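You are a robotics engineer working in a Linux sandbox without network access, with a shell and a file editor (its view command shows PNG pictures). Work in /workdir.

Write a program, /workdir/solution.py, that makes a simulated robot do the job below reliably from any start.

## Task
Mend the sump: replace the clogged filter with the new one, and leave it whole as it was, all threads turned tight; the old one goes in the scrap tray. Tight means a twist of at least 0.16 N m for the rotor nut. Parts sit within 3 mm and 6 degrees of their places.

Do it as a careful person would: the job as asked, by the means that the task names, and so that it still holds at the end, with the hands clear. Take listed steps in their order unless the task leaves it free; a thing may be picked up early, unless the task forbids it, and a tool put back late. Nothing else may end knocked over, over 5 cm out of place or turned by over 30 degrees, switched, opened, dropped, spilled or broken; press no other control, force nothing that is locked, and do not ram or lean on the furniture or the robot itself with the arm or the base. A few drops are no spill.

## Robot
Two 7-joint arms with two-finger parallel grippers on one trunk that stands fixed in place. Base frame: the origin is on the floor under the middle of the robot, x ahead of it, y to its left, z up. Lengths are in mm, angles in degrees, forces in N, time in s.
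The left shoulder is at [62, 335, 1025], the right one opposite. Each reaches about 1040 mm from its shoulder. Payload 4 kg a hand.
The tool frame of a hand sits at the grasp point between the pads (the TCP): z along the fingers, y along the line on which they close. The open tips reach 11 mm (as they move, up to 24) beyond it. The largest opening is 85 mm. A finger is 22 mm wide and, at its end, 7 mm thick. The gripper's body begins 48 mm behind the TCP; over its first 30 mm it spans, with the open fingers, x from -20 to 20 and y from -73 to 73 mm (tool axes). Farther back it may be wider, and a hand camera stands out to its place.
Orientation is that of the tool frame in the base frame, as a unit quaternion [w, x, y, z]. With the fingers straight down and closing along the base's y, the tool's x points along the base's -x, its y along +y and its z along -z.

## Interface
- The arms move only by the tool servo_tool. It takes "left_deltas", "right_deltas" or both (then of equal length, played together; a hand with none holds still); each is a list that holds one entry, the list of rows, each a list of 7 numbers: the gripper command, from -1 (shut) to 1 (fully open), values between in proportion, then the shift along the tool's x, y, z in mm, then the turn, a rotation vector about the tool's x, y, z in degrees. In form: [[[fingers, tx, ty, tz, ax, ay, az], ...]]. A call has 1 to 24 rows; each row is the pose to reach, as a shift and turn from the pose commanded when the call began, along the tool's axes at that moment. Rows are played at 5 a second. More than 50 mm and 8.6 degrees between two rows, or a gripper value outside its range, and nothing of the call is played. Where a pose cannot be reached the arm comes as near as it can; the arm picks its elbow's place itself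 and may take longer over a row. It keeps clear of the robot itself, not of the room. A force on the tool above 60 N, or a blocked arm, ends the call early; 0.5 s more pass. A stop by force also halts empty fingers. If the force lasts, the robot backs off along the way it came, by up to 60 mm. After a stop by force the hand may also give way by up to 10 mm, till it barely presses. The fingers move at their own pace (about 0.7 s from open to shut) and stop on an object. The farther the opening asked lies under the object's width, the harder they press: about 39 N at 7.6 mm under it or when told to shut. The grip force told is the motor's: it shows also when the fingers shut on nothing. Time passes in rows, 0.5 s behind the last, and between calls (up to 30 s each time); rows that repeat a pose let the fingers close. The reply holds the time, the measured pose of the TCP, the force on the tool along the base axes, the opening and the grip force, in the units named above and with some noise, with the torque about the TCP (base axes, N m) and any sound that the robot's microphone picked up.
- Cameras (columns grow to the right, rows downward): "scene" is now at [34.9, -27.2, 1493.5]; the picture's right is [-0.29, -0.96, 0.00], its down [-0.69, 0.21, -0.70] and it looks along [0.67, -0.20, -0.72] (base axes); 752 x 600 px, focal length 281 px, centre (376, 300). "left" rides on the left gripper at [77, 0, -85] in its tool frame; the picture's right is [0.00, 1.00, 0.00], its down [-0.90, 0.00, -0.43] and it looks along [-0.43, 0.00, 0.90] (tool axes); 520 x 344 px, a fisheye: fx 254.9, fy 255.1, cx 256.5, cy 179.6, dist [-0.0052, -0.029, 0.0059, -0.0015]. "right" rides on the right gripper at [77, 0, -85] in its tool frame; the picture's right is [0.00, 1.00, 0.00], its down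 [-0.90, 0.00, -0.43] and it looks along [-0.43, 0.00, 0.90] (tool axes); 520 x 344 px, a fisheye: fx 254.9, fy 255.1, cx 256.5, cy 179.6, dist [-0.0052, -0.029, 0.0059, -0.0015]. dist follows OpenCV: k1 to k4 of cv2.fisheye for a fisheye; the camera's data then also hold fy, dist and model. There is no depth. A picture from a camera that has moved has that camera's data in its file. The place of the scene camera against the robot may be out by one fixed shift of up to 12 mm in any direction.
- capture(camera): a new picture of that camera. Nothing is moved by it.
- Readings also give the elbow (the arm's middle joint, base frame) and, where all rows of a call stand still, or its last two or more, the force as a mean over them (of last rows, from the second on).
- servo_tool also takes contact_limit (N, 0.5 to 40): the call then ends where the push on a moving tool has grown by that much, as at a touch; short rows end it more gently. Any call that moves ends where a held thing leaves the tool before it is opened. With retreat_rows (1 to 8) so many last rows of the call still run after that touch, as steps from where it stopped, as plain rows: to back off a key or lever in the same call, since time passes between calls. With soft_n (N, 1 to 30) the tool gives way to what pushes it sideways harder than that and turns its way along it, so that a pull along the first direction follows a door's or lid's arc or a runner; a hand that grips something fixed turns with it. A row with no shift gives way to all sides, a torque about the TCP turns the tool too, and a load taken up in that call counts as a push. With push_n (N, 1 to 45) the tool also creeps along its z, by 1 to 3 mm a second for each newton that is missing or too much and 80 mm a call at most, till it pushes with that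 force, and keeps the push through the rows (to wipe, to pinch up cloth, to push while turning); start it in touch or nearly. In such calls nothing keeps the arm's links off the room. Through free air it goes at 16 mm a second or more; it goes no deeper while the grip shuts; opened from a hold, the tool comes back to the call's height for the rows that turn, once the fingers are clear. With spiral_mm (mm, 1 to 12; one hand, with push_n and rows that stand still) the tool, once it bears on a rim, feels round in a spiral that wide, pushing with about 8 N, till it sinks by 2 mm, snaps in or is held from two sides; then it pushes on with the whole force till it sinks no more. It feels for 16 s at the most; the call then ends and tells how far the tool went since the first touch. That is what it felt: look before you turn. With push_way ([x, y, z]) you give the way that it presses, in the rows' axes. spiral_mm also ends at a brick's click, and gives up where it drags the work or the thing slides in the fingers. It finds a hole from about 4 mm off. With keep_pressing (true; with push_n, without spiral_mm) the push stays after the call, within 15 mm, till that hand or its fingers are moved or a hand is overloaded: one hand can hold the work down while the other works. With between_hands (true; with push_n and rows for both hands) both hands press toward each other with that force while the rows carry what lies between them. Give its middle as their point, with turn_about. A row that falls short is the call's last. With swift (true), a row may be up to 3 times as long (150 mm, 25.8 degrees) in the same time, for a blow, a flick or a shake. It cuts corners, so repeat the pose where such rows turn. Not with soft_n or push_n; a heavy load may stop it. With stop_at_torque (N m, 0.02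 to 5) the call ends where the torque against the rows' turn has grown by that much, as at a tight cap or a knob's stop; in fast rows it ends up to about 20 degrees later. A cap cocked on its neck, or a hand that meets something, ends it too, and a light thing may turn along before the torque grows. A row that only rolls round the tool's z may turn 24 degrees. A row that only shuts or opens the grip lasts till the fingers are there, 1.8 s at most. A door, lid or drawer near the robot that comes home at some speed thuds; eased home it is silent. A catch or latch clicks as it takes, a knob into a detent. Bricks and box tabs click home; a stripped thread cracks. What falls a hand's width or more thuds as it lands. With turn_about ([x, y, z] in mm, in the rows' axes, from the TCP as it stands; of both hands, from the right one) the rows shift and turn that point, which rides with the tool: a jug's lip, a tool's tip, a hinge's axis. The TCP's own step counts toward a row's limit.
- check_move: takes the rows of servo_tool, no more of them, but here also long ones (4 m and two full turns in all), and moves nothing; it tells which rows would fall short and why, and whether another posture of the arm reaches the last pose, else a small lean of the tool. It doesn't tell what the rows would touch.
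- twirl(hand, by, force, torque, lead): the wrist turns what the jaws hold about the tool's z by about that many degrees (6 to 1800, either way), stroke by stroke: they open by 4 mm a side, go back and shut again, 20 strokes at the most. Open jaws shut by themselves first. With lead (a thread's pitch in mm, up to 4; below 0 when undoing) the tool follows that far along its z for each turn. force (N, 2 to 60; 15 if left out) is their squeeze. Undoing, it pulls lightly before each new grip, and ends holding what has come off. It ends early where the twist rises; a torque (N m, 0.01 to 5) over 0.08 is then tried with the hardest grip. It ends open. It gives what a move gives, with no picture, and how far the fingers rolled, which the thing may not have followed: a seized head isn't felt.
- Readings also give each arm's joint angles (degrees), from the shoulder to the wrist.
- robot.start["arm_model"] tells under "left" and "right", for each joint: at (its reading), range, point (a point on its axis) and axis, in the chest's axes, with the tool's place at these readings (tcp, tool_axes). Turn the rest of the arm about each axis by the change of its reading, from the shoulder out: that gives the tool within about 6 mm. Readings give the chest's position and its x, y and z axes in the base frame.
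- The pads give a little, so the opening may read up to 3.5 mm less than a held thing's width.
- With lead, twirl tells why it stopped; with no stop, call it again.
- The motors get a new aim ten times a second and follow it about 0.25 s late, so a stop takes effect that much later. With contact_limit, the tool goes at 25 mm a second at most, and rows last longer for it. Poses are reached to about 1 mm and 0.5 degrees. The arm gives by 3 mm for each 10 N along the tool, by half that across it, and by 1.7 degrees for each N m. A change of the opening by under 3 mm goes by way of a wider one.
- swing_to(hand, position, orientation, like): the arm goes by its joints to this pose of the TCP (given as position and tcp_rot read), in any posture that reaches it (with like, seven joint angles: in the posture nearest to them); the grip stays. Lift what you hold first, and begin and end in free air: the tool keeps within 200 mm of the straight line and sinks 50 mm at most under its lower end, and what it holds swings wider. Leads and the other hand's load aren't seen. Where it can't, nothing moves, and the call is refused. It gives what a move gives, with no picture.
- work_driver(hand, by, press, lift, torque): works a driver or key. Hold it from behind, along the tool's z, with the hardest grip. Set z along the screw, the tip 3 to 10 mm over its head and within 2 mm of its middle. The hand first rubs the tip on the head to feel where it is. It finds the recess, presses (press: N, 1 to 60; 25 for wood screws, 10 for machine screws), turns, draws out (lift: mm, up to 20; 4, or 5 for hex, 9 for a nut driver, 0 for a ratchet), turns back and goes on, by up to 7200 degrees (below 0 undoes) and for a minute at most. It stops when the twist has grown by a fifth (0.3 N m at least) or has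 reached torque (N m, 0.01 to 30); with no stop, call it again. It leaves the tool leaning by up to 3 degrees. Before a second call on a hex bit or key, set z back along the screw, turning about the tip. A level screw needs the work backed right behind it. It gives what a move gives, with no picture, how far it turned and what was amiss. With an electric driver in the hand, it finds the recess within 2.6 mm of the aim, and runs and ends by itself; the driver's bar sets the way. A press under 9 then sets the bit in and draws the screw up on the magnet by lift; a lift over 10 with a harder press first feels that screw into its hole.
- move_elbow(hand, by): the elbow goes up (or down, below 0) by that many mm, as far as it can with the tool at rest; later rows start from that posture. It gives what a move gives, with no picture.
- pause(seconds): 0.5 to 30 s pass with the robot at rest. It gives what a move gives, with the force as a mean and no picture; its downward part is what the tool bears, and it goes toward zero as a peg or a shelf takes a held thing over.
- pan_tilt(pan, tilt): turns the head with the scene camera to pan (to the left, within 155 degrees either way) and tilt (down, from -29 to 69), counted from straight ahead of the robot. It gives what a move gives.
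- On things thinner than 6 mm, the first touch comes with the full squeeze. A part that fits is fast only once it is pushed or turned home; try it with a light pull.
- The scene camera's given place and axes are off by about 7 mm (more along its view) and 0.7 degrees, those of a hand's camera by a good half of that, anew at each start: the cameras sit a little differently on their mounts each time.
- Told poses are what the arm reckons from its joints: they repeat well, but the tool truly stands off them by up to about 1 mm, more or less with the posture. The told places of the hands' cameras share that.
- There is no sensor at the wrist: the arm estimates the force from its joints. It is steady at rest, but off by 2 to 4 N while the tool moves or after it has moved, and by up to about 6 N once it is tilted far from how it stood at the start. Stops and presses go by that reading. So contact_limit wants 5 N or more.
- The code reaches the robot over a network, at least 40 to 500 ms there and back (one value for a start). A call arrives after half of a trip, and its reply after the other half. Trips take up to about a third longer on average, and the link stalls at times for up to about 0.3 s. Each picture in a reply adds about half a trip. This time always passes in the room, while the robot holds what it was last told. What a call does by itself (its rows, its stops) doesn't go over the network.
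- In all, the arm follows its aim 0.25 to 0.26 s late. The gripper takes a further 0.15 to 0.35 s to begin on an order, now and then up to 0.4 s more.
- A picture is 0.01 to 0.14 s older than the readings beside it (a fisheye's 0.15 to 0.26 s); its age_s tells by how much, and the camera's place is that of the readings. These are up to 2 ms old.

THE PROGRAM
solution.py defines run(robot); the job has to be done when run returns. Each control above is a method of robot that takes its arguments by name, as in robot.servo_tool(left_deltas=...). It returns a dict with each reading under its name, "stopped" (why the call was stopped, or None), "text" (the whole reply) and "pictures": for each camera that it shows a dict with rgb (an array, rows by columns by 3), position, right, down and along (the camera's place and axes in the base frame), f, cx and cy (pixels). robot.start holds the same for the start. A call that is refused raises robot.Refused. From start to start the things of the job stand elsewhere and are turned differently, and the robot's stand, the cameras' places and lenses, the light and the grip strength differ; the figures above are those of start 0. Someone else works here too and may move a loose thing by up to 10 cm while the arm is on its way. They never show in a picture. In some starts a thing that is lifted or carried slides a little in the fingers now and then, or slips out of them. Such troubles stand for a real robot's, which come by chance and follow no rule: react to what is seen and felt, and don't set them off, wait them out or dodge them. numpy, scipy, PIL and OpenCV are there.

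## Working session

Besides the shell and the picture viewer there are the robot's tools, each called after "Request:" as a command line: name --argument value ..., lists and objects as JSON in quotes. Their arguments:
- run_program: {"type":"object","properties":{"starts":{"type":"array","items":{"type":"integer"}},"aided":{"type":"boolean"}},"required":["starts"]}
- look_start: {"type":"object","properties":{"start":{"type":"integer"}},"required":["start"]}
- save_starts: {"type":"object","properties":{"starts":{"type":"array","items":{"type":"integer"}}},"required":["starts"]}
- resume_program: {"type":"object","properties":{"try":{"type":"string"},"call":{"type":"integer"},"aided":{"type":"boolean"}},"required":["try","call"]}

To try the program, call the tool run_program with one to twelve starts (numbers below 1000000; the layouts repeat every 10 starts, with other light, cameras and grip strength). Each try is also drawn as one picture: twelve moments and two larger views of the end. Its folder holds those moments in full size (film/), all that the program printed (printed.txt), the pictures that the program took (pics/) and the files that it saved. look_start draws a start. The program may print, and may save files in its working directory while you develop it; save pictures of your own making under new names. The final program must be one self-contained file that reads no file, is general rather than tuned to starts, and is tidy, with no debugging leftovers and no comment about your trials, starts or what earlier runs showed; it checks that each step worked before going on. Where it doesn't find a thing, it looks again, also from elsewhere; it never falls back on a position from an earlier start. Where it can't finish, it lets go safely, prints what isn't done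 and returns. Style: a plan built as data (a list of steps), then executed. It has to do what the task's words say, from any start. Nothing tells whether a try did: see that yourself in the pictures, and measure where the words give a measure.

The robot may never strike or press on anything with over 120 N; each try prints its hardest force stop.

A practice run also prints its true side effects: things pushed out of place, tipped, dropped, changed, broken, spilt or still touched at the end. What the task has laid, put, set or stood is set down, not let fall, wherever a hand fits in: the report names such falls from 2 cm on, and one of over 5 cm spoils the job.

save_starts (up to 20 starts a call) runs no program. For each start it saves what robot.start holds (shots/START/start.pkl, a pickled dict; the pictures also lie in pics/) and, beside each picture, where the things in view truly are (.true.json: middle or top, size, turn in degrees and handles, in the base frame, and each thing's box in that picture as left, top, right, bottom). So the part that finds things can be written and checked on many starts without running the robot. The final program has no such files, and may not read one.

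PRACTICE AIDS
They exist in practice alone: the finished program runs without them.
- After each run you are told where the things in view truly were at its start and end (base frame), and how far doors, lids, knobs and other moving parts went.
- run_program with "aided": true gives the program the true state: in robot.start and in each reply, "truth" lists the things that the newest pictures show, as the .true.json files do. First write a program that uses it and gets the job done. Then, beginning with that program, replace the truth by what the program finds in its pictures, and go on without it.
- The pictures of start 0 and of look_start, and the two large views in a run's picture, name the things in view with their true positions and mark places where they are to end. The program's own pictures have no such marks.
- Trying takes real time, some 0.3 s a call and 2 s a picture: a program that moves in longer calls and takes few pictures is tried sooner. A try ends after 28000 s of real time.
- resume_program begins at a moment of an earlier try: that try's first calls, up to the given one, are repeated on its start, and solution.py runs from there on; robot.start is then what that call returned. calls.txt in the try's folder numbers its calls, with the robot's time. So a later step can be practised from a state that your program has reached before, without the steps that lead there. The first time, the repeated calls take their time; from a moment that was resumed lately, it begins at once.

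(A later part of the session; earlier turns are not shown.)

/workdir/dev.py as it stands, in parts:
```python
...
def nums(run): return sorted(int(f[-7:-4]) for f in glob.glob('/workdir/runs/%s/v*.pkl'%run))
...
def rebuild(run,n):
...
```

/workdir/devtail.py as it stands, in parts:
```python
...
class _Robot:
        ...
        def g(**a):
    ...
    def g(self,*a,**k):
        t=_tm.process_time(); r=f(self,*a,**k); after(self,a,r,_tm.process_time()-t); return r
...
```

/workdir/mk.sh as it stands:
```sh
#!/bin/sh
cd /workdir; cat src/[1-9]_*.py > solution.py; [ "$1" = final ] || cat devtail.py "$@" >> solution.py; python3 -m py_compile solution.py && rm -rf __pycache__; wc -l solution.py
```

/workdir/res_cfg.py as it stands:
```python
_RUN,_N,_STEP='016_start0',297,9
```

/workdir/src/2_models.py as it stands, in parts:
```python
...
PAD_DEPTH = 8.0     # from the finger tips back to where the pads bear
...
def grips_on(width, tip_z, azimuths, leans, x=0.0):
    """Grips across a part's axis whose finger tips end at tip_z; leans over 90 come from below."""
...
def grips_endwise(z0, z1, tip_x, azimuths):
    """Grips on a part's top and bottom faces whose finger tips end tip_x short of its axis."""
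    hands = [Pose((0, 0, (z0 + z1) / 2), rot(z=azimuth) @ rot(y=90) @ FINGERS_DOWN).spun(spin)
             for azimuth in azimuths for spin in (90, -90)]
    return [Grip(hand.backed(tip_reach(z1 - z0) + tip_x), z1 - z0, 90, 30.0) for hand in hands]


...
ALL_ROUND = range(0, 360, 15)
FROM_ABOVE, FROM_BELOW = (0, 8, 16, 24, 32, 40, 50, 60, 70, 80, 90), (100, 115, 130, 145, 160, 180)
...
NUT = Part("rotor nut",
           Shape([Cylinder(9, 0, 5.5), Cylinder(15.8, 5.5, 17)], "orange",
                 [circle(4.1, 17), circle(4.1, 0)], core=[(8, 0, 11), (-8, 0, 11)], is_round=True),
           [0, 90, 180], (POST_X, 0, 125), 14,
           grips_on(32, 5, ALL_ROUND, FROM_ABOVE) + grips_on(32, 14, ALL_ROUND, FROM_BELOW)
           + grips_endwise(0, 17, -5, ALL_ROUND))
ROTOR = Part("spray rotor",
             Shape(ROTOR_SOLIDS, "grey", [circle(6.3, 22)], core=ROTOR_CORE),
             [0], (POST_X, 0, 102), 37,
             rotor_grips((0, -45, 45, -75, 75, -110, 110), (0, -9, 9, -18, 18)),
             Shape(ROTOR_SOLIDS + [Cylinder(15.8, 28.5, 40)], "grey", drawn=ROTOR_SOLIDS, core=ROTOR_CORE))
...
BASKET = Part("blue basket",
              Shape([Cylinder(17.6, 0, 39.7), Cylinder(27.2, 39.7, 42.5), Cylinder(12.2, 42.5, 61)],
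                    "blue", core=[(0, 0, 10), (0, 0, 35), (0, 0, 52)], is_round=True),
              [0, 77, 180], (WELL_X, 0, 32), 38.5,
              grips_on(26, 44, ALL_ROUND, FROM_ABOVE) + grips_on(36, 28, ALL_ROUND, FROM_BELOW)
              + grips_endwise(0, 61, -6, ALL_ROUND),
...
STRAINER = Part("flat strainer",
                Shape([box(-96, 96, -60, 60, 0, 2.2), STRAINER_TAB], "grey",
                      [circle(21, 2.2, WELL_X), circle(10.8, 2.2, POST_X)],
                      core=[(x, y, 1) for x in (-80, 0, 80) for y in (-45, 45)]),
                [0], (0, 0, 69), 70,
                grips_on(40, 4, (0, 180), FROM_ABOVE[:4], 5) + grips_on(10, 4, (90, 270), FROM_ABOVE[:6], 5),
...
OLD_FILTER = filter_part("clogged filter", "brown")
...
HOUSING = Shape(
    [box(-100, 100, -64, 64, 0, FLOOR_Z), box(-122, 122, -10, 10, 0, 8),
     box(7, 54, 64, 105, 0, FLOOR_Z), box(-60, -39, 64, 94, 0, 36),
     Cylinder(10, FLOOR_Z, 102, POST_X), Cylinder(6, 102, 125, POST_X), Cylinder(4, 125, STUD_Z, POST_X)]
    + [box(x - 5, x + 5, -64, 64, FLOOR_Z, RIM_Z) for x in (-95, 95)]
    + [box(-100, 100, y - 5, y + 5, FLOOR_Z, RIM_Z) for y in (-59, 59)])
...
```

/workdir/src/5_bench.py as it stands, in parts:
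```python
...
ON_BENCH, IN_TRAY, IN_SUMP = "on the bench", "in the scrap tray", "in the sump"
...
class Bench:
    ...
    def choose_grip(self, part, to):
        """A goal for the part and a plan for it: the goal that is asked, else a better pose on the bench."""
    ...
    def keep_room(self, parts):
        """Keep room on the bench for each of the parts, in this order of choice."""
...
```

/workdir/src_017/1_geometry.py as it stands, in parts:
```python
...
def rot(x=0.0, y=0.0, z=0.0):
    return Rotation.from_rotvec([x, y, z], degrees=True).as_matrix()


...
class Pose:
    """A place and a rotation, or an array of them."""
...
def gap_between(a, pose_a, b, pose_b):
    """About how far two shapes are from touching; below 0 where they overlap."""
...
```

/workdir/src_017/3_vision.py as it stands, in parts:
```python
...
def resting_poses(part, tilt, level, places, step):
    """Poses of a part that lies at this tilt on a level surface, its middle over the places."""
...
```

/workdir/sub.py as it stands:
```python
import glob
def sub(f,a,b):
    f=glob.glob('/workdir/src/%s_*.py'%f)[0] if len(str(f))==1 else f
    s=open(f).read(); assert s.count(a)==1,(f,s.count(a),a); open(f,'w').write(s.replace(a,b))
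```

```bash
cd /workdir && ./hl 019_start0 170 | head -50; echo "_RUN,_N,_STEP='016_start4',313,10" > res_cfg.py; ls runs/016_start4 | grep "v31"; awk '$1>=306 && $1<=314' runs/016_start4/log.txt | cut -c1-150;  awk '$1>=142 && $1<=147' runs/016_start10/log.txt | cut -c1-150
```

```text
  1  882.5 TROUBLE resumed
  3  883.8 SEE spray rotor 0.49 [529.9 -80.9 739.2] y-91.8 t0.0 TRUE [532.0, -83.0, 761.0] y-90.0 t90 z730.0 2.5s
  5  890.0 SEE spray rotor 0.40 [ 479.5 -245.   739.2] y-94.1 t0.0 TRUE [532.0, -83.0, 761.0] y-90.0 t90 z730.0 2.0s
  8  898.6 SEE spray rotor 0.41 [528.9 -80.8 739.2] y-91.2 t0.0 TRUE [532.0, -83.0, 761.0] y-90.0 t90 z730.0 2.0s
  8  898.6 SEE spray rotor 0.51 [529.9 -80.7 739.1] y-91.8 t0.0 TRUE [532.0, -83.0, 761.0] y-90.0 t90 z730.0 9.1s
 10  917.0 SEE spray rotor 0.87 [519.4 -82.6 760.2] y89.7 t92.5 TRUE [532.0, -83.0, 761.0] y-90.0 t90 z730.0 0.1s
 10  917.0 PLAN spray rotor on the bench lean 90 cost 30.0 w 22 open 38 wind 60 -> [ 684.7 -451.8  754. ] y-15.0 t45.0 wind -24 0.6s
 12  921.2 SEE spray rotor 0.92 [519.4 -82.1 760.5] y89.8 t92.2 TRUE [532.0, -83.0, 761.0] y-90.0 t90 z730.0 0.0s
 23  948.8 INHAND spray rotor 0.60 d [-0.1  0.   0.5] rot [-0.  -1.5 -0.2] [ 683.9 -450.7  773.8] y-16.1 t44.6 TRUE [682.0, -459.0, 783.0] y165.0 t43 z761.0
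 27  956.3 SEE spray rotor 0.80 [ 681.  -465.5  739.2] y-13.4 t0.0 TRUE [681.0, -466.0, 751.0] y166.0 t0 z740.0 0.2s
 27  956.3 PUT on the bench True
 30  961.9 SEE spray rotor 1.08 [ 680.8 -465.   739.2] y-13.3 t0.0 TRUE [681.0, -466.0, 751.0] y166.0 t0 z740.0 0.0s
 32  965.7 SEE spray rotor 1.09 [ 681.1 -464.8  739.2] y-13.4 t0.0 TRUE [681.0, -466.0, 751.0] y166.0 t0 z740.0 0.0s
 35  972.4 SEE spray rotor 1.03 [ 680.6 -465.   739.2] y-13.4 t0.0 TRUE [681.0, -466.0, 751.0] y166.0 t0 z740.0 0.1s
 35  972.4 SEE spray rotor 1.06 [ 680.8 -465.   739. ] y-13.4 t0.0 TRUE [681.0, -466.0, 751.0] y166.0 t0 z740.0 0.1s
 35  972.4 PLAN spray rotor in the sump lean 40 cost 0.0 w 42 open 58 wind -2 -> [ 668.  -249.3  841.2] y-89.6 t0.0 wind -116 0.2s
 38  982.8 SEE spray rotor 1.12 [ 681.1 -464.3  739.1] y-13.2 t0.0 TRUE [681.0, -466.0, 751.0] y166.0 t0 z740.0 0.1s
 46 1000.5 INHAND spray rotor 0.88 d [ 1.6 -0.1 -0.5] rot [ 0.  -0.9  0.8] [ 668.3 -248.8  887.4] y-90.3 t1.4 TRUE [668.0, -250.0, 898.0] y90.0 t0 z886.0
 46 1000.5 INSERT spray rotor [ 668.  -249.3  841.2] y-89.6 t0.0 hand [ 668.  -240.2  869.1]
 52 1011.8 SEE spray rotor 0.95 [ 668.3 -249.3  841.2] y-90.1 t0.0 TRUE [669.0, -250.0, 853.0] y90.0 t0 z842.0 0.2s
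 52 1011.8 PUT in the sump True
 55 1018.8 NOZZLES 0.263 TRUE [669.0, -250.0, 853.0] y90.0 t0 z842.0
 57 1022.9 SEE rotor nut 1.19 [ 623.2 -505.1  740.3] y74.7 t0.3 TRUE [623.0, -505.0, 748.0] y-129.0 t0 z740.0 0.0s
 57 1022.9 PLAN rotor nut in the sump lean 0 cost 0.0 w 32 open 48 wind 0 -> [ 668.  -249.3  864.2] y105.4 t0.0 wind 7 0.1s
 60 1026.5 SEE rotor nut 1.22 [ 623.3 -505.   740.3] y73.1 t0.3 TRUE [623.0, -505.0, 748.0] y-129.0 t0 z740.0 0.1s
 67 1039.6 INHAND rotor nut 0.90 d [0.6 0.1 0.8] rot [0.  0.7 0. ] [ 739.3 -449.2  750.4] y80.1 t0.5 TRUE [739.0, -450.0, 759.0] y-122.0 t0 z751.0
 69 1045.2 INHAND rotor nut 0.89 d [ 1.7  0.1 -0.5] rot [ 0.   1.3 -0. ] [ 784.3 -348.   753.3] y92.4 t1.1 TRUE [783.0, -349.0, 761.0] y-110.0 t0 z752.0
 72 1053.7 INHAND rotor nut 0.80 d [0.9 0.1 0.2] rot [ 0.  0. -0.] [ 668.2 -247.9  885.8] y105.0 t0.3 TRUE [668.0, -249.0, 894.0] y-97.0 t1 z885.0
 72 1053.7 INSERT rotor nut [ 668.  -249.3  864.2] y105.4 t0.0 hand [ 667.7 -249.4  892.9]
 79 1063.5 SEE rotor nut 1.17 [ 668.  -249.3  871.9] y105.4 t0.0 TRUE [668.0, -250.0, 881.0] y-97.0 t0 z873.0 0.1s
 79 1063.5 PUT in the sump True
 79 1063.5 PLAN rotor nut in the sump lean 0 cost 0.0 w 32 open 48 wind 0 -> [ 668.  -249.3  864.2] y105.4 t0.0 wind 7 0.1s
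 81 1065.4 SEE rotor nut 1.14 [ 668.1 -249.5  872.5] y98.0 t0.0 TRUE [668.0, -250.0, 881.0] y-97.0 t0 z873.0 0.1s
 94 1277.6 SEE spray rotor 0.89 [ 668.4 -249.5  841.2] y-89.9 t0.0 TRUE [669.0, -250.0, 853.0] y90.0 t0 z842.0 0.2s
 96 1282.4 SEE clogged filter 1.10 [ 710.9 -586.1  745.5] y31.7 t1.6 TRUE [709.0, -585.0, 775.0] y-169.0 t0 z744.0 0.0s
 97 1287.9 END
v313.pkl
v315.pkl
v318.pkl
306  870.6    . servo_tool 4 {'contact_limit': 25} [731.2, -567.3, 779.7] F [0.0, 1.1, -0.6] w 31.5 q [-19, 73, 4, 27, -4, 80, 1]  
307  874.5    . servo_tool 15  [753.6, -447.4, 779.7] F [0.7, -0.9, 0.8] w 31.5 q [-9, 71, 3, 33, -3, 77, -2]  
308  874.5 INHAND rotor nut 1.01 d [-0.5 -0.   0.2] rot [-0.   0.1 -0. ] [ 752.8 -447.8  751.1] y77.2 t0.3 TRUE [753.0, -448.0, 762.0] y177.0 t0 z753.
309  880.5    . servo_tool 24  [732.2, -286.1, 853.0] F [-0.4, 0.4, 0.7] w 31.5 q [4, 60, 2, 42, -2, 77, -6]  
309  880.5 DROP rotor nut row 5 of 17 at [ 722.9 -270.3  869.8] y87.3 t0.1
310  882.9    . servo_tool 9  [709.5, -265.1, 908.6] F [0.2, 0.1, 1.3] w 40.5 q [6, 54, 1, 45, -1, 81, -6]  
310  882.9 TROUBLE it slipped out of the fingers
311  884.8    . servo_tool 6 {'contact_limit': 25} [709.1, -265.4, 932.4] F [-0.9, 0.6, -0.1] w 0.0 q [6, 54, 1, 42, -1, 84, -6]  
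312  886.8    . servo_tool 7  [703.2, -265.8, 1017.9] F [-0.3, -0.1, 0.6] w 85.1 q [6, 49, 0, 36, 0, 92, 0]  
313  886.8 SEE rotor nut 0.63 [ 824.5 -560.2  754. ] y92.1 t90.0 TRUE [685.0, -280.0, 820.0] y-81.0 t180 z812.0 0.4s
314  890.8    . servo_tool 14  [703.1, -264.8, 1018.7] F [-1.3, 1.3, 0.4] w 85.1 q [2, 50, -13, 36, 10, 92, 76]  
142  534.5    . servo_tool 3 {'contact_limit': 25} [667.4, -160.1, 870.5] F [1.7, 0.4, -0.2] w 52.0 q [7, 54, -23, 56, 20, 73, 20]  
142  534.5 DROP clogged filter row 16 of 24 at [ 727.  -290.4  826.8] y82.2 t0.1
143  539.7    . servo_tool 20  [729.4, -319.6, 894.9] F [1.8, 1.5, 0.6] w 60.8 q [-4, 59, -16, 39, 14, 83, 11]  
143  539.7 TROUBLE it slipped out of the fingers
144  541.7    . servo_tool 7 {'contact_limit': 25} [729.8, -319.9, 924.6] F [1.7, 1.4, 0.4] w 0.0 q [-4, 58, -16, 35, 14, 87, 12]  
145  543.7    . servo_tool 7  [722.6, -319.7, 988.2] F [0.2, 1.0, 0.9] w 85.2 q [-3, 53, -16, 34, 13, 91, -4]  
146  543.7 SEE clogged filter 0.88 [ 816.7 -249.   765.3] y76.5 t90.0 TRUE [847.0, -256.0, 766.0] y77.0 t90 z738.0 0.6s
147  547.2    . servo_tool 10  [814.8, -258.6, 890.7] F [1.2, 2.2, 0.7] w 85.2 q [1, 62, -15, 37, 15, 68, -5]  
```

```bash
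cd /workdir && echo "_RUN,_N,_STEP='016_start4',313,10" > res_cfg.py; ./mk.sh res_cfg.py res_tpl.py; sed -n '311,314p' runs/016_start4/calls.txt
```

```text
2078 solution.py
311 884.8 s servo_tool
312 886.8 s servo_tool
313 886.9 s capture
314 890.8 s servo_tool
```

Request:
resume_program --try "016_start4" --call 313 --aided true

```text
start 4: the program ran to its end; ended at 1634 s after 237 calls; force stops 0; side effects: none; picture: runs/020_start4/film.png
truly, at the start (base frame, mm): filter middle [589.0, -6.0, 771.0], turned 44.0 degrees; flat strainer middle [668.0, -205.0, 819.0], turned -90.0 degrees; blue basket middle [668.0, -160.0, 802.0], turned -90.0 degrees; spray rotor middle [668.0, -250.0, 853.0], turned -90.0 degrees; rotor nut middle [668.0, -250.0, 874.0], turned -90.0 degrees; scrap tray top [830.0, -566.0, 744.0], turned -103.0 degrees
truly, at the end (base frame, mm): filter middle [668.0, -160.0, 777.0], turned 58.0 degrees; flat strainer middle [668.0, -205.0, 819.0], turned -90.0 degrees; blue basket middle [669.0, -159.0, 802.0], turned -87.0 degrees; spray rotor middle [668.0, -250.0, 853.0], turned -90.0 degrees; rotor nut middle [668.0, -250.0, 874.0], turned -146.0 degrees; clogged filter middle [833.0, -567.0, 775.0], turned -163.0 degrees; scrap tray top [831.0, -566.0, 744.0], turned -103.0 degrees
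The filter is replaced and the sump is whole again.
```

```bash
cd /workdir && ./hl 020_start4 170 | head -90; echo "_RUN,_N,_STEP='016_start10',146,5" > res_cfg.py; ./mk.sh res_cfg.py res_tpl.py
```

```text
  1  892.0 TROUBLE resumed
  3  893.3 SEE rotor nut 0.60 [ 823.6 -555.4  738.2] y88.4 t0.0 TRUE [685.0, -280.0, 820.0] y-81.0 t180 z812.0 0.8s
  5  897.8 SEE rotor nut 0.60 [ 855.1 -553.8  754. ] y120.0 t90.0 TRUE [685.0, -280.0, 820.0] y-81.0 t180 z812.0 0.8s
  8  905.2 SEE rotor nut 0.09 [ 709.8 -265.1  880.2] y88.4 t0.3 TRUE [685.0, -280.0, 820.0] y-81.0 t180 z812.0 0.2s
  8  905.2 SEE rotor nut 0.57 [ 823.7 -553.5  742.3] y88.4 t0.0 TRUE [685.0, -280.0, 820.0] y-81.0 t180 z812.0 4.6s
 10  915.5 SEE rotor nut 0.28 [ 837.1 -543.7  754. ] y164.2 t90.0 TRUE [685.0, -280.0, 820.0] y-81.0 t180 z812.0 1.2s
 12  920.3 SEE rotor nut 0.46 [ 849.4 -545.3  754. ] y131.3 t90.0 TRUE [685.0, -280.0, 820.0] y-81.0 t180 z812.0 1.5s
 15  928.3 SEE rotor nut 0.40 [ 849.2 -587.8  758.1] y18.3 t90.0 TRUE [685.0, -280.0, 820.0] y-81.0 t180 z812.0 1.4s
 15  928.3 SEE rotor nut 0.37 [ 849.7 -545.2  754. ] y130.4 t89.1 TRUE [685.0, -280.0, 820.0] y-81.0 t180 z812.0 1.3s
 17  936.9 SEE rotor nut 0.64 [ 831.2 -604.   754. ] y99.7 t90.0 TRUE [685.0, -280.0, 820.0] y-81.0 t180 z812.0 0.8s
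 19  941.3 SEE rotor nut 0.02 [ 668.8 -250.2  870.8] y88.4 t0.0 TRUE [685.0, -280.0, 820.0] y-81.0 t180 z812.0 0.2s
 22  948.2 SEE rotor nut 0.01 [ 667.6 -250.   863.2] y88.4 t0.0 TRUE [685.0, -280.0, 820.0] y-81.0 t180 z812.0 0.1s
 22  948.2 SEE rotor nut 0.72 [ 831.3 -603.9  753.9] y99.8 t89.9 TRUE [685.0, -280.0, 820.0] y-81.0 t180 z812.0 2.9s
 24  956.2 SEE rotor nut 0.29 [ 856.5 -569.   758.1] y-117.9 t90.0 TRUE [685.0, -280.0, 820.0] y-81.0 t180 z812.0 1.1s
 26  961.0 SEE rotor nut 0.32 [ 810.1 -584.3  754. ] y-79.5 t90.0 TRUE [685.0, -280.0, 820.0] y-81.0 t180 z812.0 1.4s
 29  968.9 SEE rotor nut 0.44 [ 825.1 -575.1  755.1] y111.1 t180.0 TRUE [685.0, -280.0, 820.0] y-81.0 t180 z812.0 1.2s
 29  968.9 SEE rotor nut 0.29 [ 825.  -575.1  755.1] y111.1 t179.5 TRUE [685.0, -280.0, 820.0] y-81.0 t180 z812.0 1.8s
 35  986.1 SEE rotor nut 0.27 [ 855.5 -574.   754. ] y80.1 t90.0 TRUE [685.0, -280.0, 820.0] y-81.0 t180 z812.0 0.5s
 37  990.3 SEE rotor nut 0.49 [ 849.3 -545.3  754. ] y132.0 t90.0 TRUE [685.0, -280.0, 820.0] y-81.0 t180 z812.0 0.7s
 40  997.5 SEE rotor nut 0.32 [ 867.9 -572.4  754. ] y30.9 t90.0 TRUE [685.0, -280.0, 820.0] y-81.0 t180 z812.0 0.6s
 40  997.5 SEE rotor nut 0.32 [ 849.3 -545.1  754.4] y131.8 t89.7 TRUE [685.0, -280.0, 820.0] y-81.0 t180 z812.0 1.1s
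 44 1009.7 SEE rotor nut 0.28 [ 824.6 -559.   755.2] y106.1 t180.0 TRUE [685.0, -280.0, 820.0] y-81.0 t180 z812.0 0.7s
 46 1014.1 SEE rotor nut 0.60 [ 866.2 -569.4  754. ] y126.5 t90.0 TRUE [685.0, -280.0, 820.0] y-81.0 t180 z812.0 0.8s
 49 1021.5 SEE rotor nut 0.06 [ 667.5 -248.2  863.2] y88.4 t0.0 TRUE [685.0, -280.0, 820.0] y-81.0 t180 z812.0 0.2s
 49 1021.5 SEE rotor nut 0.57 [ 865.7 -568.8  753.8] y126.0 t89.6 TRUE [685.0, -280.0, 820.0] y-81.0 t180 z812.0 4.4s
 51 1030.3 SEE rotor nut 0.29 [ 841.8 -587.1  754. ] y-148.8 t90.0 TRUE [685.0, -280.0, 820.0] y-81.0 t180 z812.0 0.8s
 53 1034.8 SEE rotor nut 0.39 [ 865.4 -571.3  753.9] y124.9 t89.3 TRUE [685.0, -280.0, 820.0] y-81.0 t180 z812.0 1.1s
 56 1042.4 SEE rotor nut 0.35 [ 841.3 -570.7  754. ] y-150.1 t90.0 TRUE [685.0, -280.0, 820.0] y-81.0 t180 z812.0 1.0s
 56 1042.4 SEE rotor nut 0.26 [ 865.  -571.6  754.5] y123.3 t89.3 TRUE [685.0, -280.0, 820.0] y-81.0 t180 z812.0 0.5s
 81 1105.6 SEE rotor nut 0.30 [ 841.9 -589.7  754. ] y24.2 t90.0 TRUE [685.0, -280.0, 820.0] y-81.0 t180 z812.0 0.5s
 83 1109.8 SEE rotor nut 0.42 [ 849.9 -546.6  754. ] y131.0 t90.0 TRUE [685.0, -280.0, 820.0] y-81.0 t180 z812.0 0.6s
 86 1117.0 SEE rotor nut 0.33 [ 825.  -575.7  755.1] y106.1 t180.0 TRUE [685.0, -280.0, 820.0] y-81.0 t180 z812.0 0.6s
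 86 1117.0 SEE rotor nut 0.32 [ 850.  -546.7  754.6] y131.5 t90.3 TRUE [685.0, -280.0, 820.0] y-81.0 t180 z812.0 0.8s
 94 1144.1 SEE rotor nut 0.30 [ 834.3 -542.6  754. ] y176.8 t90.0 TRUE [685.0, -280.0, 820.0] y-81.0 t180 z812.0 0.5s
 96 1148.3 SEE rotor nut 0.48 [ 849.5 -546.1  754. ] y127.5 t90.0 TRUE [685.0, -280.0, 820.0] y-81.0 t180 z812.0 0.7s
 99 1155.6 SEE rotor nut 0.30 [ 868.2 -575.2  754. ] y25.5 t90.0 TRUE [685.0, -280.0, 820.0] y-81.0 t180 z812.0 0.6s
 99 1155.6 SEE rotor nut 0.36 [ 849.6 -545.7  753.7] y127.9 t90.3 TRUE [685.0, -280.0, 820.0] y-81.0 t180 z812.0 1.8s
 99 1155.6 TROUBLE the rotor nut is not to be seen
101 1164.2 SEE spray rotor 0.95 [ 668.5 -250.   840.1] y-89.8 t0.0 TRUE [668.0, -250.0, 853.0] y-90.0 t0 z842.0 0.3s
101 1164.2 PLAN spray rotor on the bench lean 0 cost 0.0 w 42 open 58 wind 83 -> [ 712.8 -399.7  738.2] y180.0 t0.0 wind 6 1.4s
103 1169.9 SEE spray rotor 1.05 [ 668.2 -249.4  840.2] y-89.9 t0.0 TRUE [668.0, -250.0, 853.0] y-90.0 t0 z842.0 0.2s
111 1189.3 INHAND spray rotor 0.77 d [ 0.3 -0.  -0.6] rot [-0.  -0.  -0.2] [ 712.5 -400.3  759.4] y-180.0 t0.2 TRUE [713.0, -401.0, 772.0] y180.0 t1 z760.0
116 1198.6 SEE spray rotor 1.08 [ 714.3 -399.9  738.2] y-179.9 t0.1 TRUE [714.0, -400.0, 751.0] y180.0 t0 z740.0 0.1s
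116 1198.6 PUT on the bench True
119 1204.1 SEE rotor nut 0.76 [ 824.3 -560.2  738.2] y-89.7 t0.0 TRUE [685.0, -280.0, 820.0] y-81.0 t180 z812.0 0.7s
121 1208.5 SEE rotor nut 0.66 [ 701.1 -363.3  754. ] y-178.2 t90.0 TRUE [685.0, -280.0, 820.0] y-81.0 t180 z812.0 0.6s
124 1215.7 SEE rotor nut 0.00 None TRUE [685.0, -280.0, 820.0] y-81.0 t180 z812.0 0.2s
124 1215.7 SEE rotor nut 0.69 [ 824.3 -559.6  738.1] y-89.7 t0.1 TRUE [685.0, -280.0, 820.0] y-81.0 t180 z812.0 4.3s
124 1215.7 PLAN rotor nut on the bench lean 130 cost 0.0 w 32 open 48 wind -68 -> [ 652.8 -466.2  754. ] y-45.0 t90.0 wind -97 3.2s
127 1229.9 SEE rotor nut 1.05 [ 684.5 -279.2  827.5] y94.3 t179.8 TRUE [685.0, -280.0, 820.0] y-81.0 t180 z812.0 0.1s
137 1251.4 INHAND rotor nut 0.96 d [ 0.  -0.  -0.4] rot [-0.   2.2 -0. ] [ 652.  -466.   766.5] y-84.4 t87.8 TRUE [653.0, -474.0, 768.0] y0.0 t90 z751.0
142 1259.2 SEE rotor nut 0.80 [ 658.1 -465.5  754. ] y-0.1 t90.0 TRUE [659.0, -474.0, 755.0] y0.0 t90 z734.0 1.0s
142 1259.2 PUT on the bench True
145 1267.7 SEE spray rotor 1.10 [ 713.9 -400.   738.2] y180.0 t0.1 TRUE [714.0, -400.0, 751.0] y180.0 t0 z740.0 0.1s
145 1267.7 PLAN spray rotor in the sump lean 0 cost 0.0 w 42 open 58 wind 6 -> [ 668.  -249.7  840.2] y-89.7 t0.0 wind 83 0.1s
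148 1271.1 SEE spray rotor 1.08 [ 714.2 -400.1  738.3] y-180.0 t0.1 TRUE [714.0, -400.0, 751.0] y180.0 t0 z740.0 0.1s
157 1290.1 INHAND spray rotor 0.77 d [ 0.4 -0.1 -0.6] rot [-0.  -0.  -0.2] [ 667.9 -249.7  886.1] y-89.5 t0.2 TRUE [668.0, -251.0, 898.0] y-90.0 t0 z887.0
157 1290.1 INSERT spray rotor [ 668.  -249.7  840.2] y-89.7 t0.0 hand [ 668.  -249.6  866.4]
162 1300.4 SEE spray rotor 1.02 [ 667.8 -250.   840.2] y-89.5 t0.0 TRUE [668.0, -250.0, 853.0] y-90.0 t0 z842.0 0.2s
162 1300.4 PUT in the sump True
165 1305.8 NOZZLES 0.146 TRUE [668.0, -250.0, 853.0] y-90.0 t0 z842.0
167 1309.7 SEE rotor nut 1.08 [ 658.6 -465.2  754. ] y-1.0 t90.0 TRUE [659.0, -474.0, 755.0] y0.0 t90 z734.0 0.0s
169 1313.4 SEE rotor nut 0.96 [ 658.9 -464.6  754. ] y-0.5 t90.0 TRUE [659.0, -474.0, 755.0] y0.0 t90 z734.0 0.0s
172 1320.0 SEE rotor nut 1.10 [ 658.4 -466.   754. ] y0.5 t90.0 TRUE [659.0, -474.0, 755.0] y0.0 t90 z734.0 0.0s
172 1320.0 SEE rotor nut 1.01 [ 658.7 -465.3  753.5] y-0.2 t90.0 TRUE [659.0, -474.0, 755.0] y0.0 t90 z734.0 0.0s
174 1324.9 SEE rotor nut 0.97 [ 658.8 -465.5  753.6] y-1.2 t90.0 TRUE [659.0, -474.0, 755.0] y0.0 t90 z734.0 0.0s
174 1324.9 PLAN rotor nut on the bench lean 50 cost 0.0 w 32 open 48 wind -59 -> [ 652.8 -444.7  738.2] y90.0 t0.0 wind 19 0.4s
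177 1332.4 SEE rotor nut 1.14 [ 658.3 -465.3  753.4] y1.5 t90.0 TRUE [659.0, -474.0, 755.0] y0.0 t90 z734.0 0.0s
185 1347.4 INHAND rotor nut 0.95 d [-1.1 -0.   0.5] rot [ 0.  0. -0.] [ 652.  -446.1  750.1] y89.9 t0.5 TRUE [652.0, -446.0, 760.0] y158.0 t1 z751.0
190 1354.9 SEE rotor nut 1.16 [ 653.3 -445.4  740.2] y90.1 t0.4 TRUE [653.0, -446.0, 748.0] y158.0 t0 z740.0 0.0s
190 1354.9 PUT on the bench True
193 1360.7 SEE rotor nut 1.18 [ 654.  -445.4  740.2] y90.1 t0.4 TRUE [653.0, -446.0, 748.0] y158.0 t0 z740.0 0.0s
195 1364.4 SEE rotor nut 1.17 [ 653.7 -444.6  740.1] y90.1 t0.4 TRUE [653.0, -446.0, 748.0] y158.0 t0 z740.0 0.0s
198 1371.0 SEE rotor nut 1.17 [ 653.2 -446.5  740.2] y90.1 t0.4 TRUE [653.0, -446.0, 748.0] y158.0 t0 z740.0 0.0s
198 1371.0 SEE rotor nut 1.12 [ 653.5 -445.4  739.7] y90.1 t0.4 TRUE [653.0, -446.0, 748.0] y158.0 t0 z740.0 0.0s
198 1371.0 PLAN rotor nut in the sump lean 0 cost 0.0 w 32 open 48 wind -45 -> [ 668.  -249.7  863.2] y135.3 t0.0 wind -7 0.1s
201 1376.5 SEE rotor nut 1.20 [ 653.9 -446.7  739.7] y78.7 t0.4 TRUE [653.0, -446.0, 748.0] y158.0 t0 z740.0 0.0s
208 1389.0 INHAND rotor nut 0.97 d [-1.  -0.1  0.6] rot [-0.  0.  0.] [ 745.4 -414.4  750.7] y101.5 t0.4 TRUE [745.0, -414.0, 761.0] y-179.0 t1 z752.0
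211 1399.2 INHAND rotor nut 0.95 d [-0.9 -0.1  0.5] rot [-0. -0.  0.] [ 667.6 -249.6  883.9] y135.5 t0.3 TRUE [667.0, -250.0, 893.0] y-145.0 t1 z884.0
211 1399.2 INSERT rotor nut [ 668.  -249.7  863.2] y135.3 t0.0 hand [ 667.9 -249.7  892. ]
218 1408.8 SEE rotor nut 1.20 [ 668.5 -249.4  871.4] y135.1 t0.0 TRUE [668.0, -250.0, 881.0] y-147.0 t0 z873.0 0.1s
218 1408.8 PUT in the sump True
218 1408.8 PLAN rotor nut in the sump lean 0 cost 0.0 w 32 open 48 wind 0 -> [ 668.  -249.7  863.2] y90.3 t0.0 wind -7 0.1s
220 1410.7 SEE rotor nut 1.14 [ 667.7 -249.6  870.2] y97.4 t0.0 TRUE [668.0, -250.0, 881.0] y-147.0 t0 z873.0 0.1s
233 1622.4 SEE spray rotor 0.93 [ 667.8 -249.8  840.1] y-89.4 t0.0 TRUE [668.0, -250.0, 853.0] y-90.0 t0 z842.0 0.2s
235 1627.1 SEE clogged filter 1.25 [ 833.1 -566.2  742.9] y32.5 t0.1 TRUE [833.0, -567.0, 775.0] y-163.0 t0 z744.0 0.0s
237 1633.8 END
2078 solution.py
```

Request:
resume_program --try "016_start10" --call 146 --aided true

```text
start 10: the program ran to its end; ended at 1139 s after 212 calls; force stops 0; side effects: none; picture: runs/021_start10/film.png
truly, at the start (base frame, mm): filter middle [727.0, -19.0, 771.0], turned 126.0 degrees; flat strainer middle [668.0, -205.0, 819.0], turned -90.0 degrees; blue basket middle [668.0, -160.0, 802.0], turned -90.0 degrees; spray rotor middle [668.0, -250.0, 853.0], turned -90.0 degrees; rotor nut middle [668.0, -250.0, 874.0], turned -90.0 degrees; scrap tray top [710.0, -558.0, 744.0], turned -113.0 degrees
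truly, at the end (base frame, mm): filter middle [669.0, -160.0, 777.0], turned 146.0 degrees; flat strainer middle [668.0, -205.0, 819.0], turned -90.0 degrees; blue basket middle [670.0, -160.0, 802.0], turned -86.0 degrees; spray rotor middle [668.0, -250.0, 853.0], turned -90.0 degrees; rotor nut middle [760.0, -292.0, 748.0], turned 177.0 degrees; clogged filter middle [712.0, -558.0, 775.0], turned 148.0 degrees; scrap tray top [710.0, -558.0, 744.0], turned -113.0 degrees
rotor nut: it cannot be gripped where it lies
rotor nut: it cannot be gripped where it lies
rotor nut: it cannot be gripped where it lies
rotor nut: it cannot be gripped where it lies
rotor nut: it cannot be gripped where it lies
rotor nut: it cannot be gripped where it lies
rotor nut: it cannot be gripped where it lies
rotor nut: it cannot be gripped where it lies
rotor nut: it cannot be gripped where it lies
Stopped: the rotor nut could not be put in the sump. Not done: set the rotor nut on its stud; turn the rotor nut tight; see that the rotor stands as it did; see that the clogged filter is still in the tray.
```

```bash
cd /workdir && cat > t30.py <<'EOF'
from dev import *
J,v=rebuild('017_start20',nums('017_start20')[11]); b=J.bench
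b.keep_room([STRAINER,ROTOR,BASKET]); b.kept={}
base=list(NUT.grips)
def extra(z0,z1): return [g._replace(cost=25.0) for g in grips_on(32,z0,ALL_ROUND,FROM_ABOVE[:4])+grips_on(32,z1,ALL_ROUND,(180,172,164))]
import functools
sp={}
_t=b.targets
def targets(part,to,tilt=0):
    if (to,tilt) not in sp: sp[to,tilt]=_t(part,to,tilt)
    return sp[to,tilt]
b.targets=targets
for name,grips in (('now',base),('shallow',base+extra(11,9))):
  NUT.grips=grips
  for tilt in (0,180):
    print(name,tilt); t=time.time()
    for x in (820,805,790,775,760,750,715,695):
        row=''
        for y in range(-200,-351,-15):
            p=Pose([x,y,b.level+17*(tilt>0)],rot(x=tilt))
            if gap_between(NUT.shape,p,HOUSING,b.sump)<0: row+='#'; continue
            b.where[NUT]=p; row+='.' if b.choose_grip(NUT,ON_BENCH) else 'X'
        print('  ',x,row,flush=True)
    print('   %.0f s'%(time.time()-t))
EOF
timeout 560 python3 t30.py
```

```text
now 0
   820 ...........
   805 ...........
   790 ..X........
   775 #####X.....
   760 #####XX....
   750 #####XX....
   715 #########XX
   695 #########XX
   100 s
now 180
   820 XXXXX......
   805 XXXXX......
   790 XXXXXXX....
   775 #####XX....
   760 #####XXXXX.
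   750 #####XXX...
   715 #########XX
   695 #########XX
   108 s
shallow 0
   820 ...........
   805 ...........
   790 ...........
   775 #####......
   760 #####X.....
   750 #####X.....
   715 #########XX
   695 #########XX
   69 s
shallow 180
   820 XXXXX......
   805 XXXXX......
   790 XXXXXXX....
   775 #####XX....
   760 #####XXXXX.
   750 #####XXX...
   715 #########XX
   695 #########XX
   141 s
```

```bash
cd /workdir && python3 t9.py 0 1 2 3 5 7 2>&1 | grep time
```

```text
0 time [364.70000000000005, 183]
1 time [470.70000000000005, 228]
2 time [392.1000000000001, 191]
3 time [470.90000000000003, 233]
5 time [484.8, 233]
7 time [445.7999999999999, 227]
```

View /workdir/v/a.png

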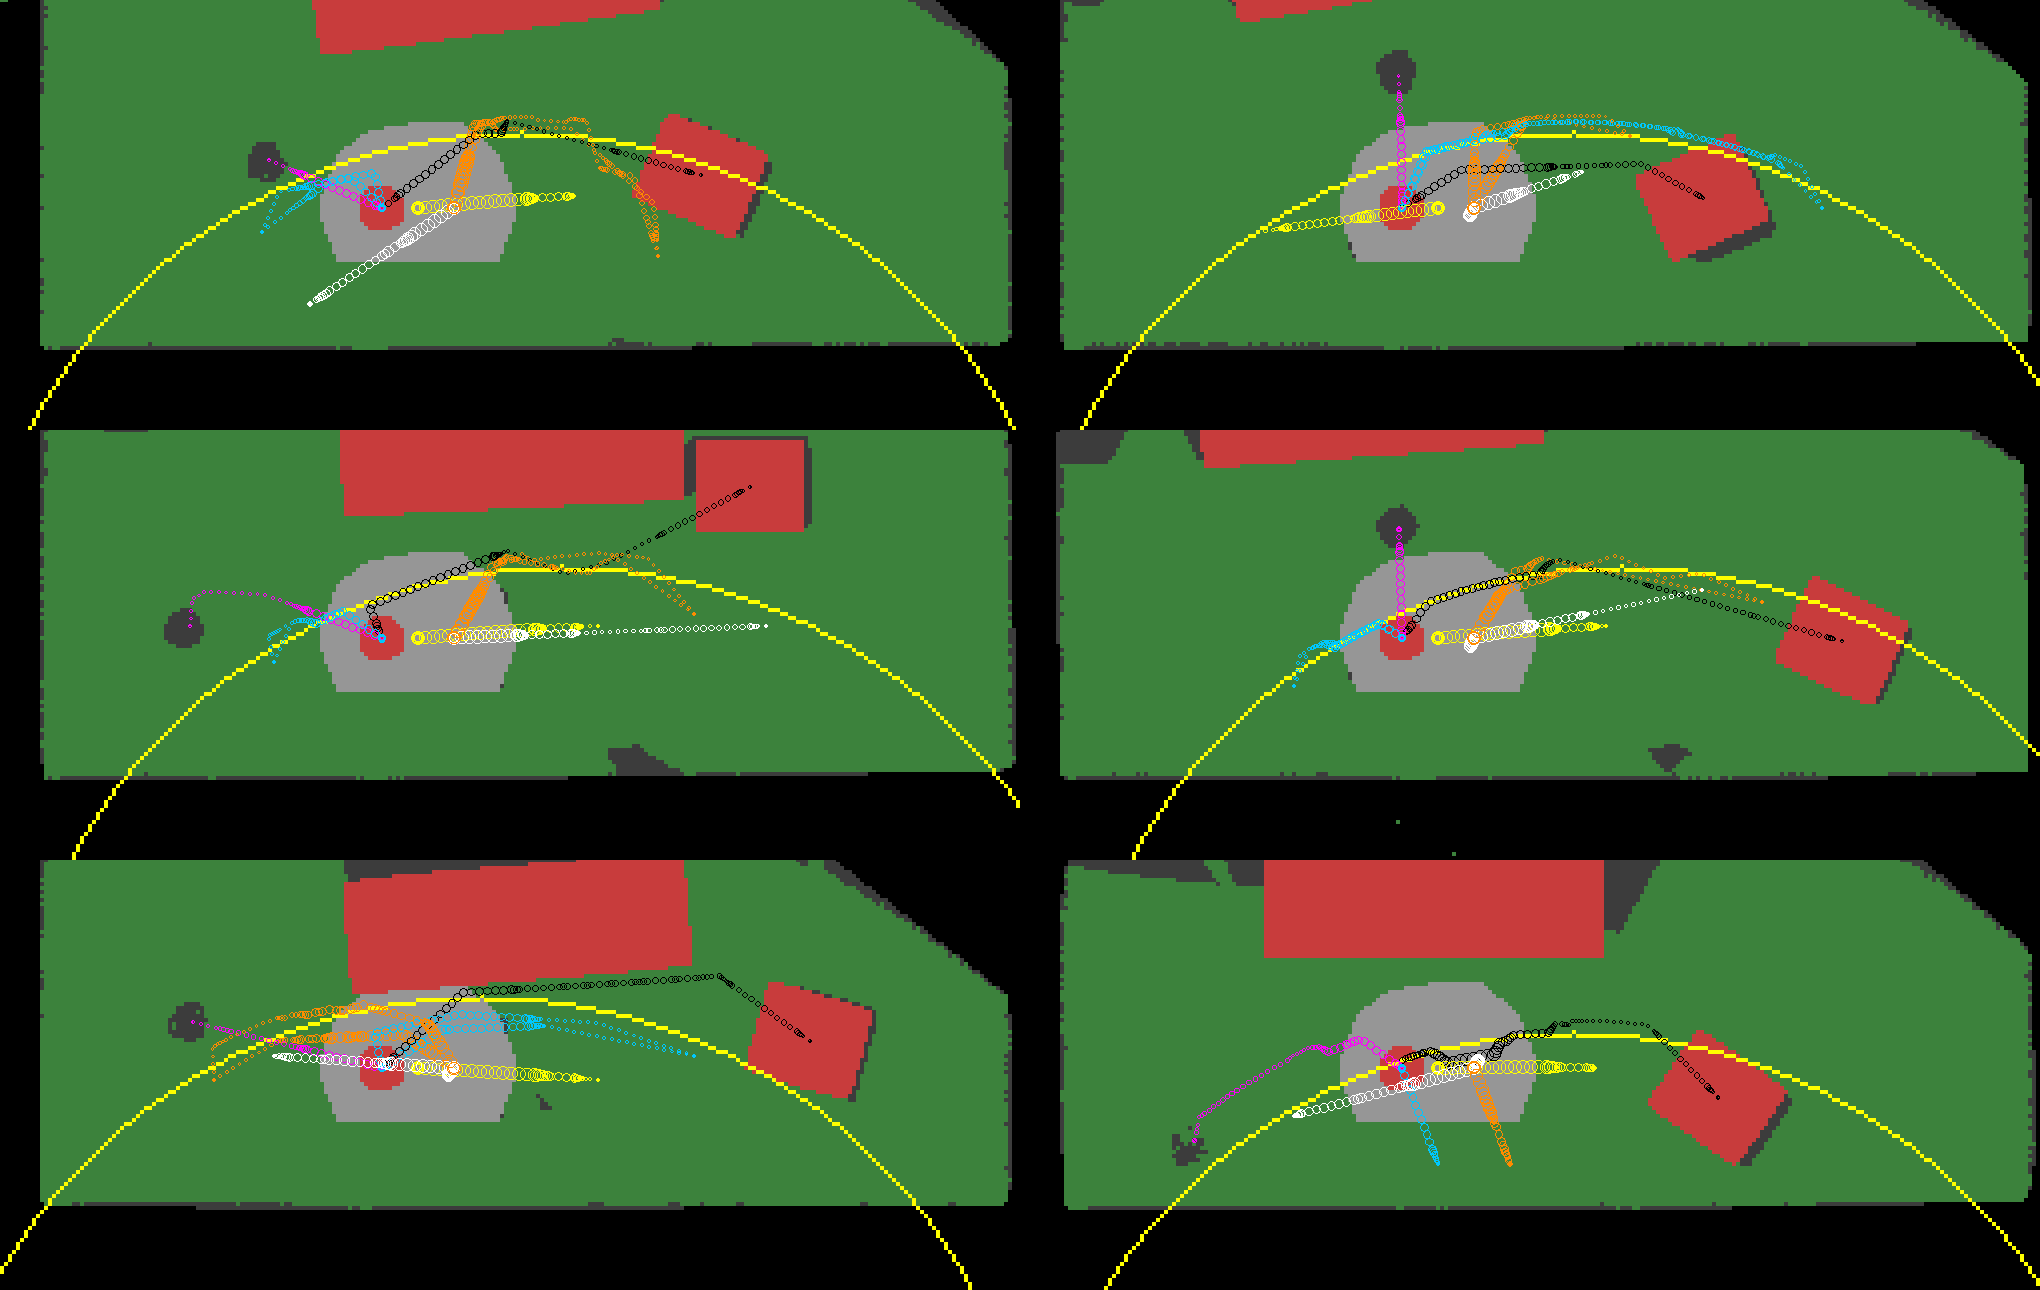

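```bash
cd /workdir && cat > e5.py <<'EOF'
from sub import sub
sub(5,"for tilt in part.rests[:2] if not on_stud]","for tilt in part.rests if not on_stud]")
sub(5,"any_turn = shape.is_round and not tilt\n","any_turn = shape.is_round and tilt in (0, 180)\n")
sub(5,"if up[2] < 0.5 else places","if abs(up[2]) < 0.5 else places")
sub(2,"def grips_on(width, tip_z, azimuths, leans, x=0.0):","def grips_on(width, tip_z, azimuths, leans, x=0.0, cost=0.0):")
sub(2,"- PAD_DEPTH), width, lean))","- PAD_DEPTH), width, lean, cost))")
sub(2,"""        for grip in grips_on(width, max(4, 2 + abs(roll) / 2), (0, 180), FROM_ABOVE[:6], x):
            grip = grip._replace(cost=0.4 * abs(x))
""","""        for grip in grips_on(width, max(4, 2 + abs(roll) / 2), (0, 180), FROM_ABOVE[:6], x, 0.4 * abs(x)):
""")
sub(2,"""           + grips_endwise(0, 17, -5, ALL_ROUND))""","""           + grips_on(32, 11, ALL_ROUND, (0, 8), cost=60) + grips_on(32, 10.5, ALL_ROUND, (180, 172), cost=60)
           + grips_endwise(0, 17, -5, ALL_ROUND))""")
EOF
python3 e5.py && ./mk.sh && cat > t30.py <<'EOF'
from dev import *
J,v=rebuild('017_start20',nums('017_start20')[11]); b=J.bench
sp={}
_t=b.targets
def targets(part,to,tilt=0):
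    if (part,to,tilt) not in sp: sp[part,to,tilt]=_t(part,to,tilt)
    return sp[part,to,tilt]
b.targets=targets
rng=np.random.default_rng(0)
part,tilts=(NUT,(0,180,90)) if sys.argv[1]=='nut' else (OLD_FILTER,(90,180))
if part is OLD_FILTER:
    for p in (NUT,ROTOR,BASKET,STRAINER): del b.where[p]
for tilt in tilts:
    print(part.name,tilt); t=time.time()
    for x in (820,805,790,775,760,750):
        row=''
        for y in range(-200,-351,-15):
            p=resting_poses(part,tilt,b.level,np.array([[x,y]]),15); p=p[rng.integers(len(p.p))]
            if gap_between(part.shape,p,HOUSING,b.sump)<0: row+='#'; continue
            b.where[part]=p; r=b.choose_grip(part,ON_BENCH); row+='X' if not r else '0' if r[1][2].tilt<10 else 'u' if r[1][2].tilt>170 else '9'
        print('  ',x,row,flush=True)
    print('   %.0f s'%(time.time()-t))
EOF
(timeout 560 python3 t30.py nut > o1.txt &  timeout 560 python3 t30.py filter > o2.txt; wait); cat o1.txt o2.txt
```

```text
2048 solution.py
rotor nut 0
   820 00000000000
   805 00000000000
   790 00000000000
   775 #####000000
   760 #####X00000
   750 #####X00000
   85 s
rotor nut 180
   820 uuuuuu99999
   805 uuuuuuu9999
   790 uuXuuuu9999
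   775 #####Xu9999
   760 #####XXuuuu
   750 #####XXuuu9
   144 s
rotor nut 90
   820 99999999999
   805 99X99999099
   790 XXXX#X99999
   775 #####X99999
   760 X####X99999
   750 #####X99999
   142 s
clogged filter 90
   820 09999000900
   805 #9#9#999090
   790 ######X9990
   775 #######9000
   760 ########900
   750 #########00
   27 s
clogged filter 180
   820 99999999999
   805 9uuu9999999
   790 ######99999
   775 ######uu999
   760 ######uu999
   750 #########99
   90 s
```

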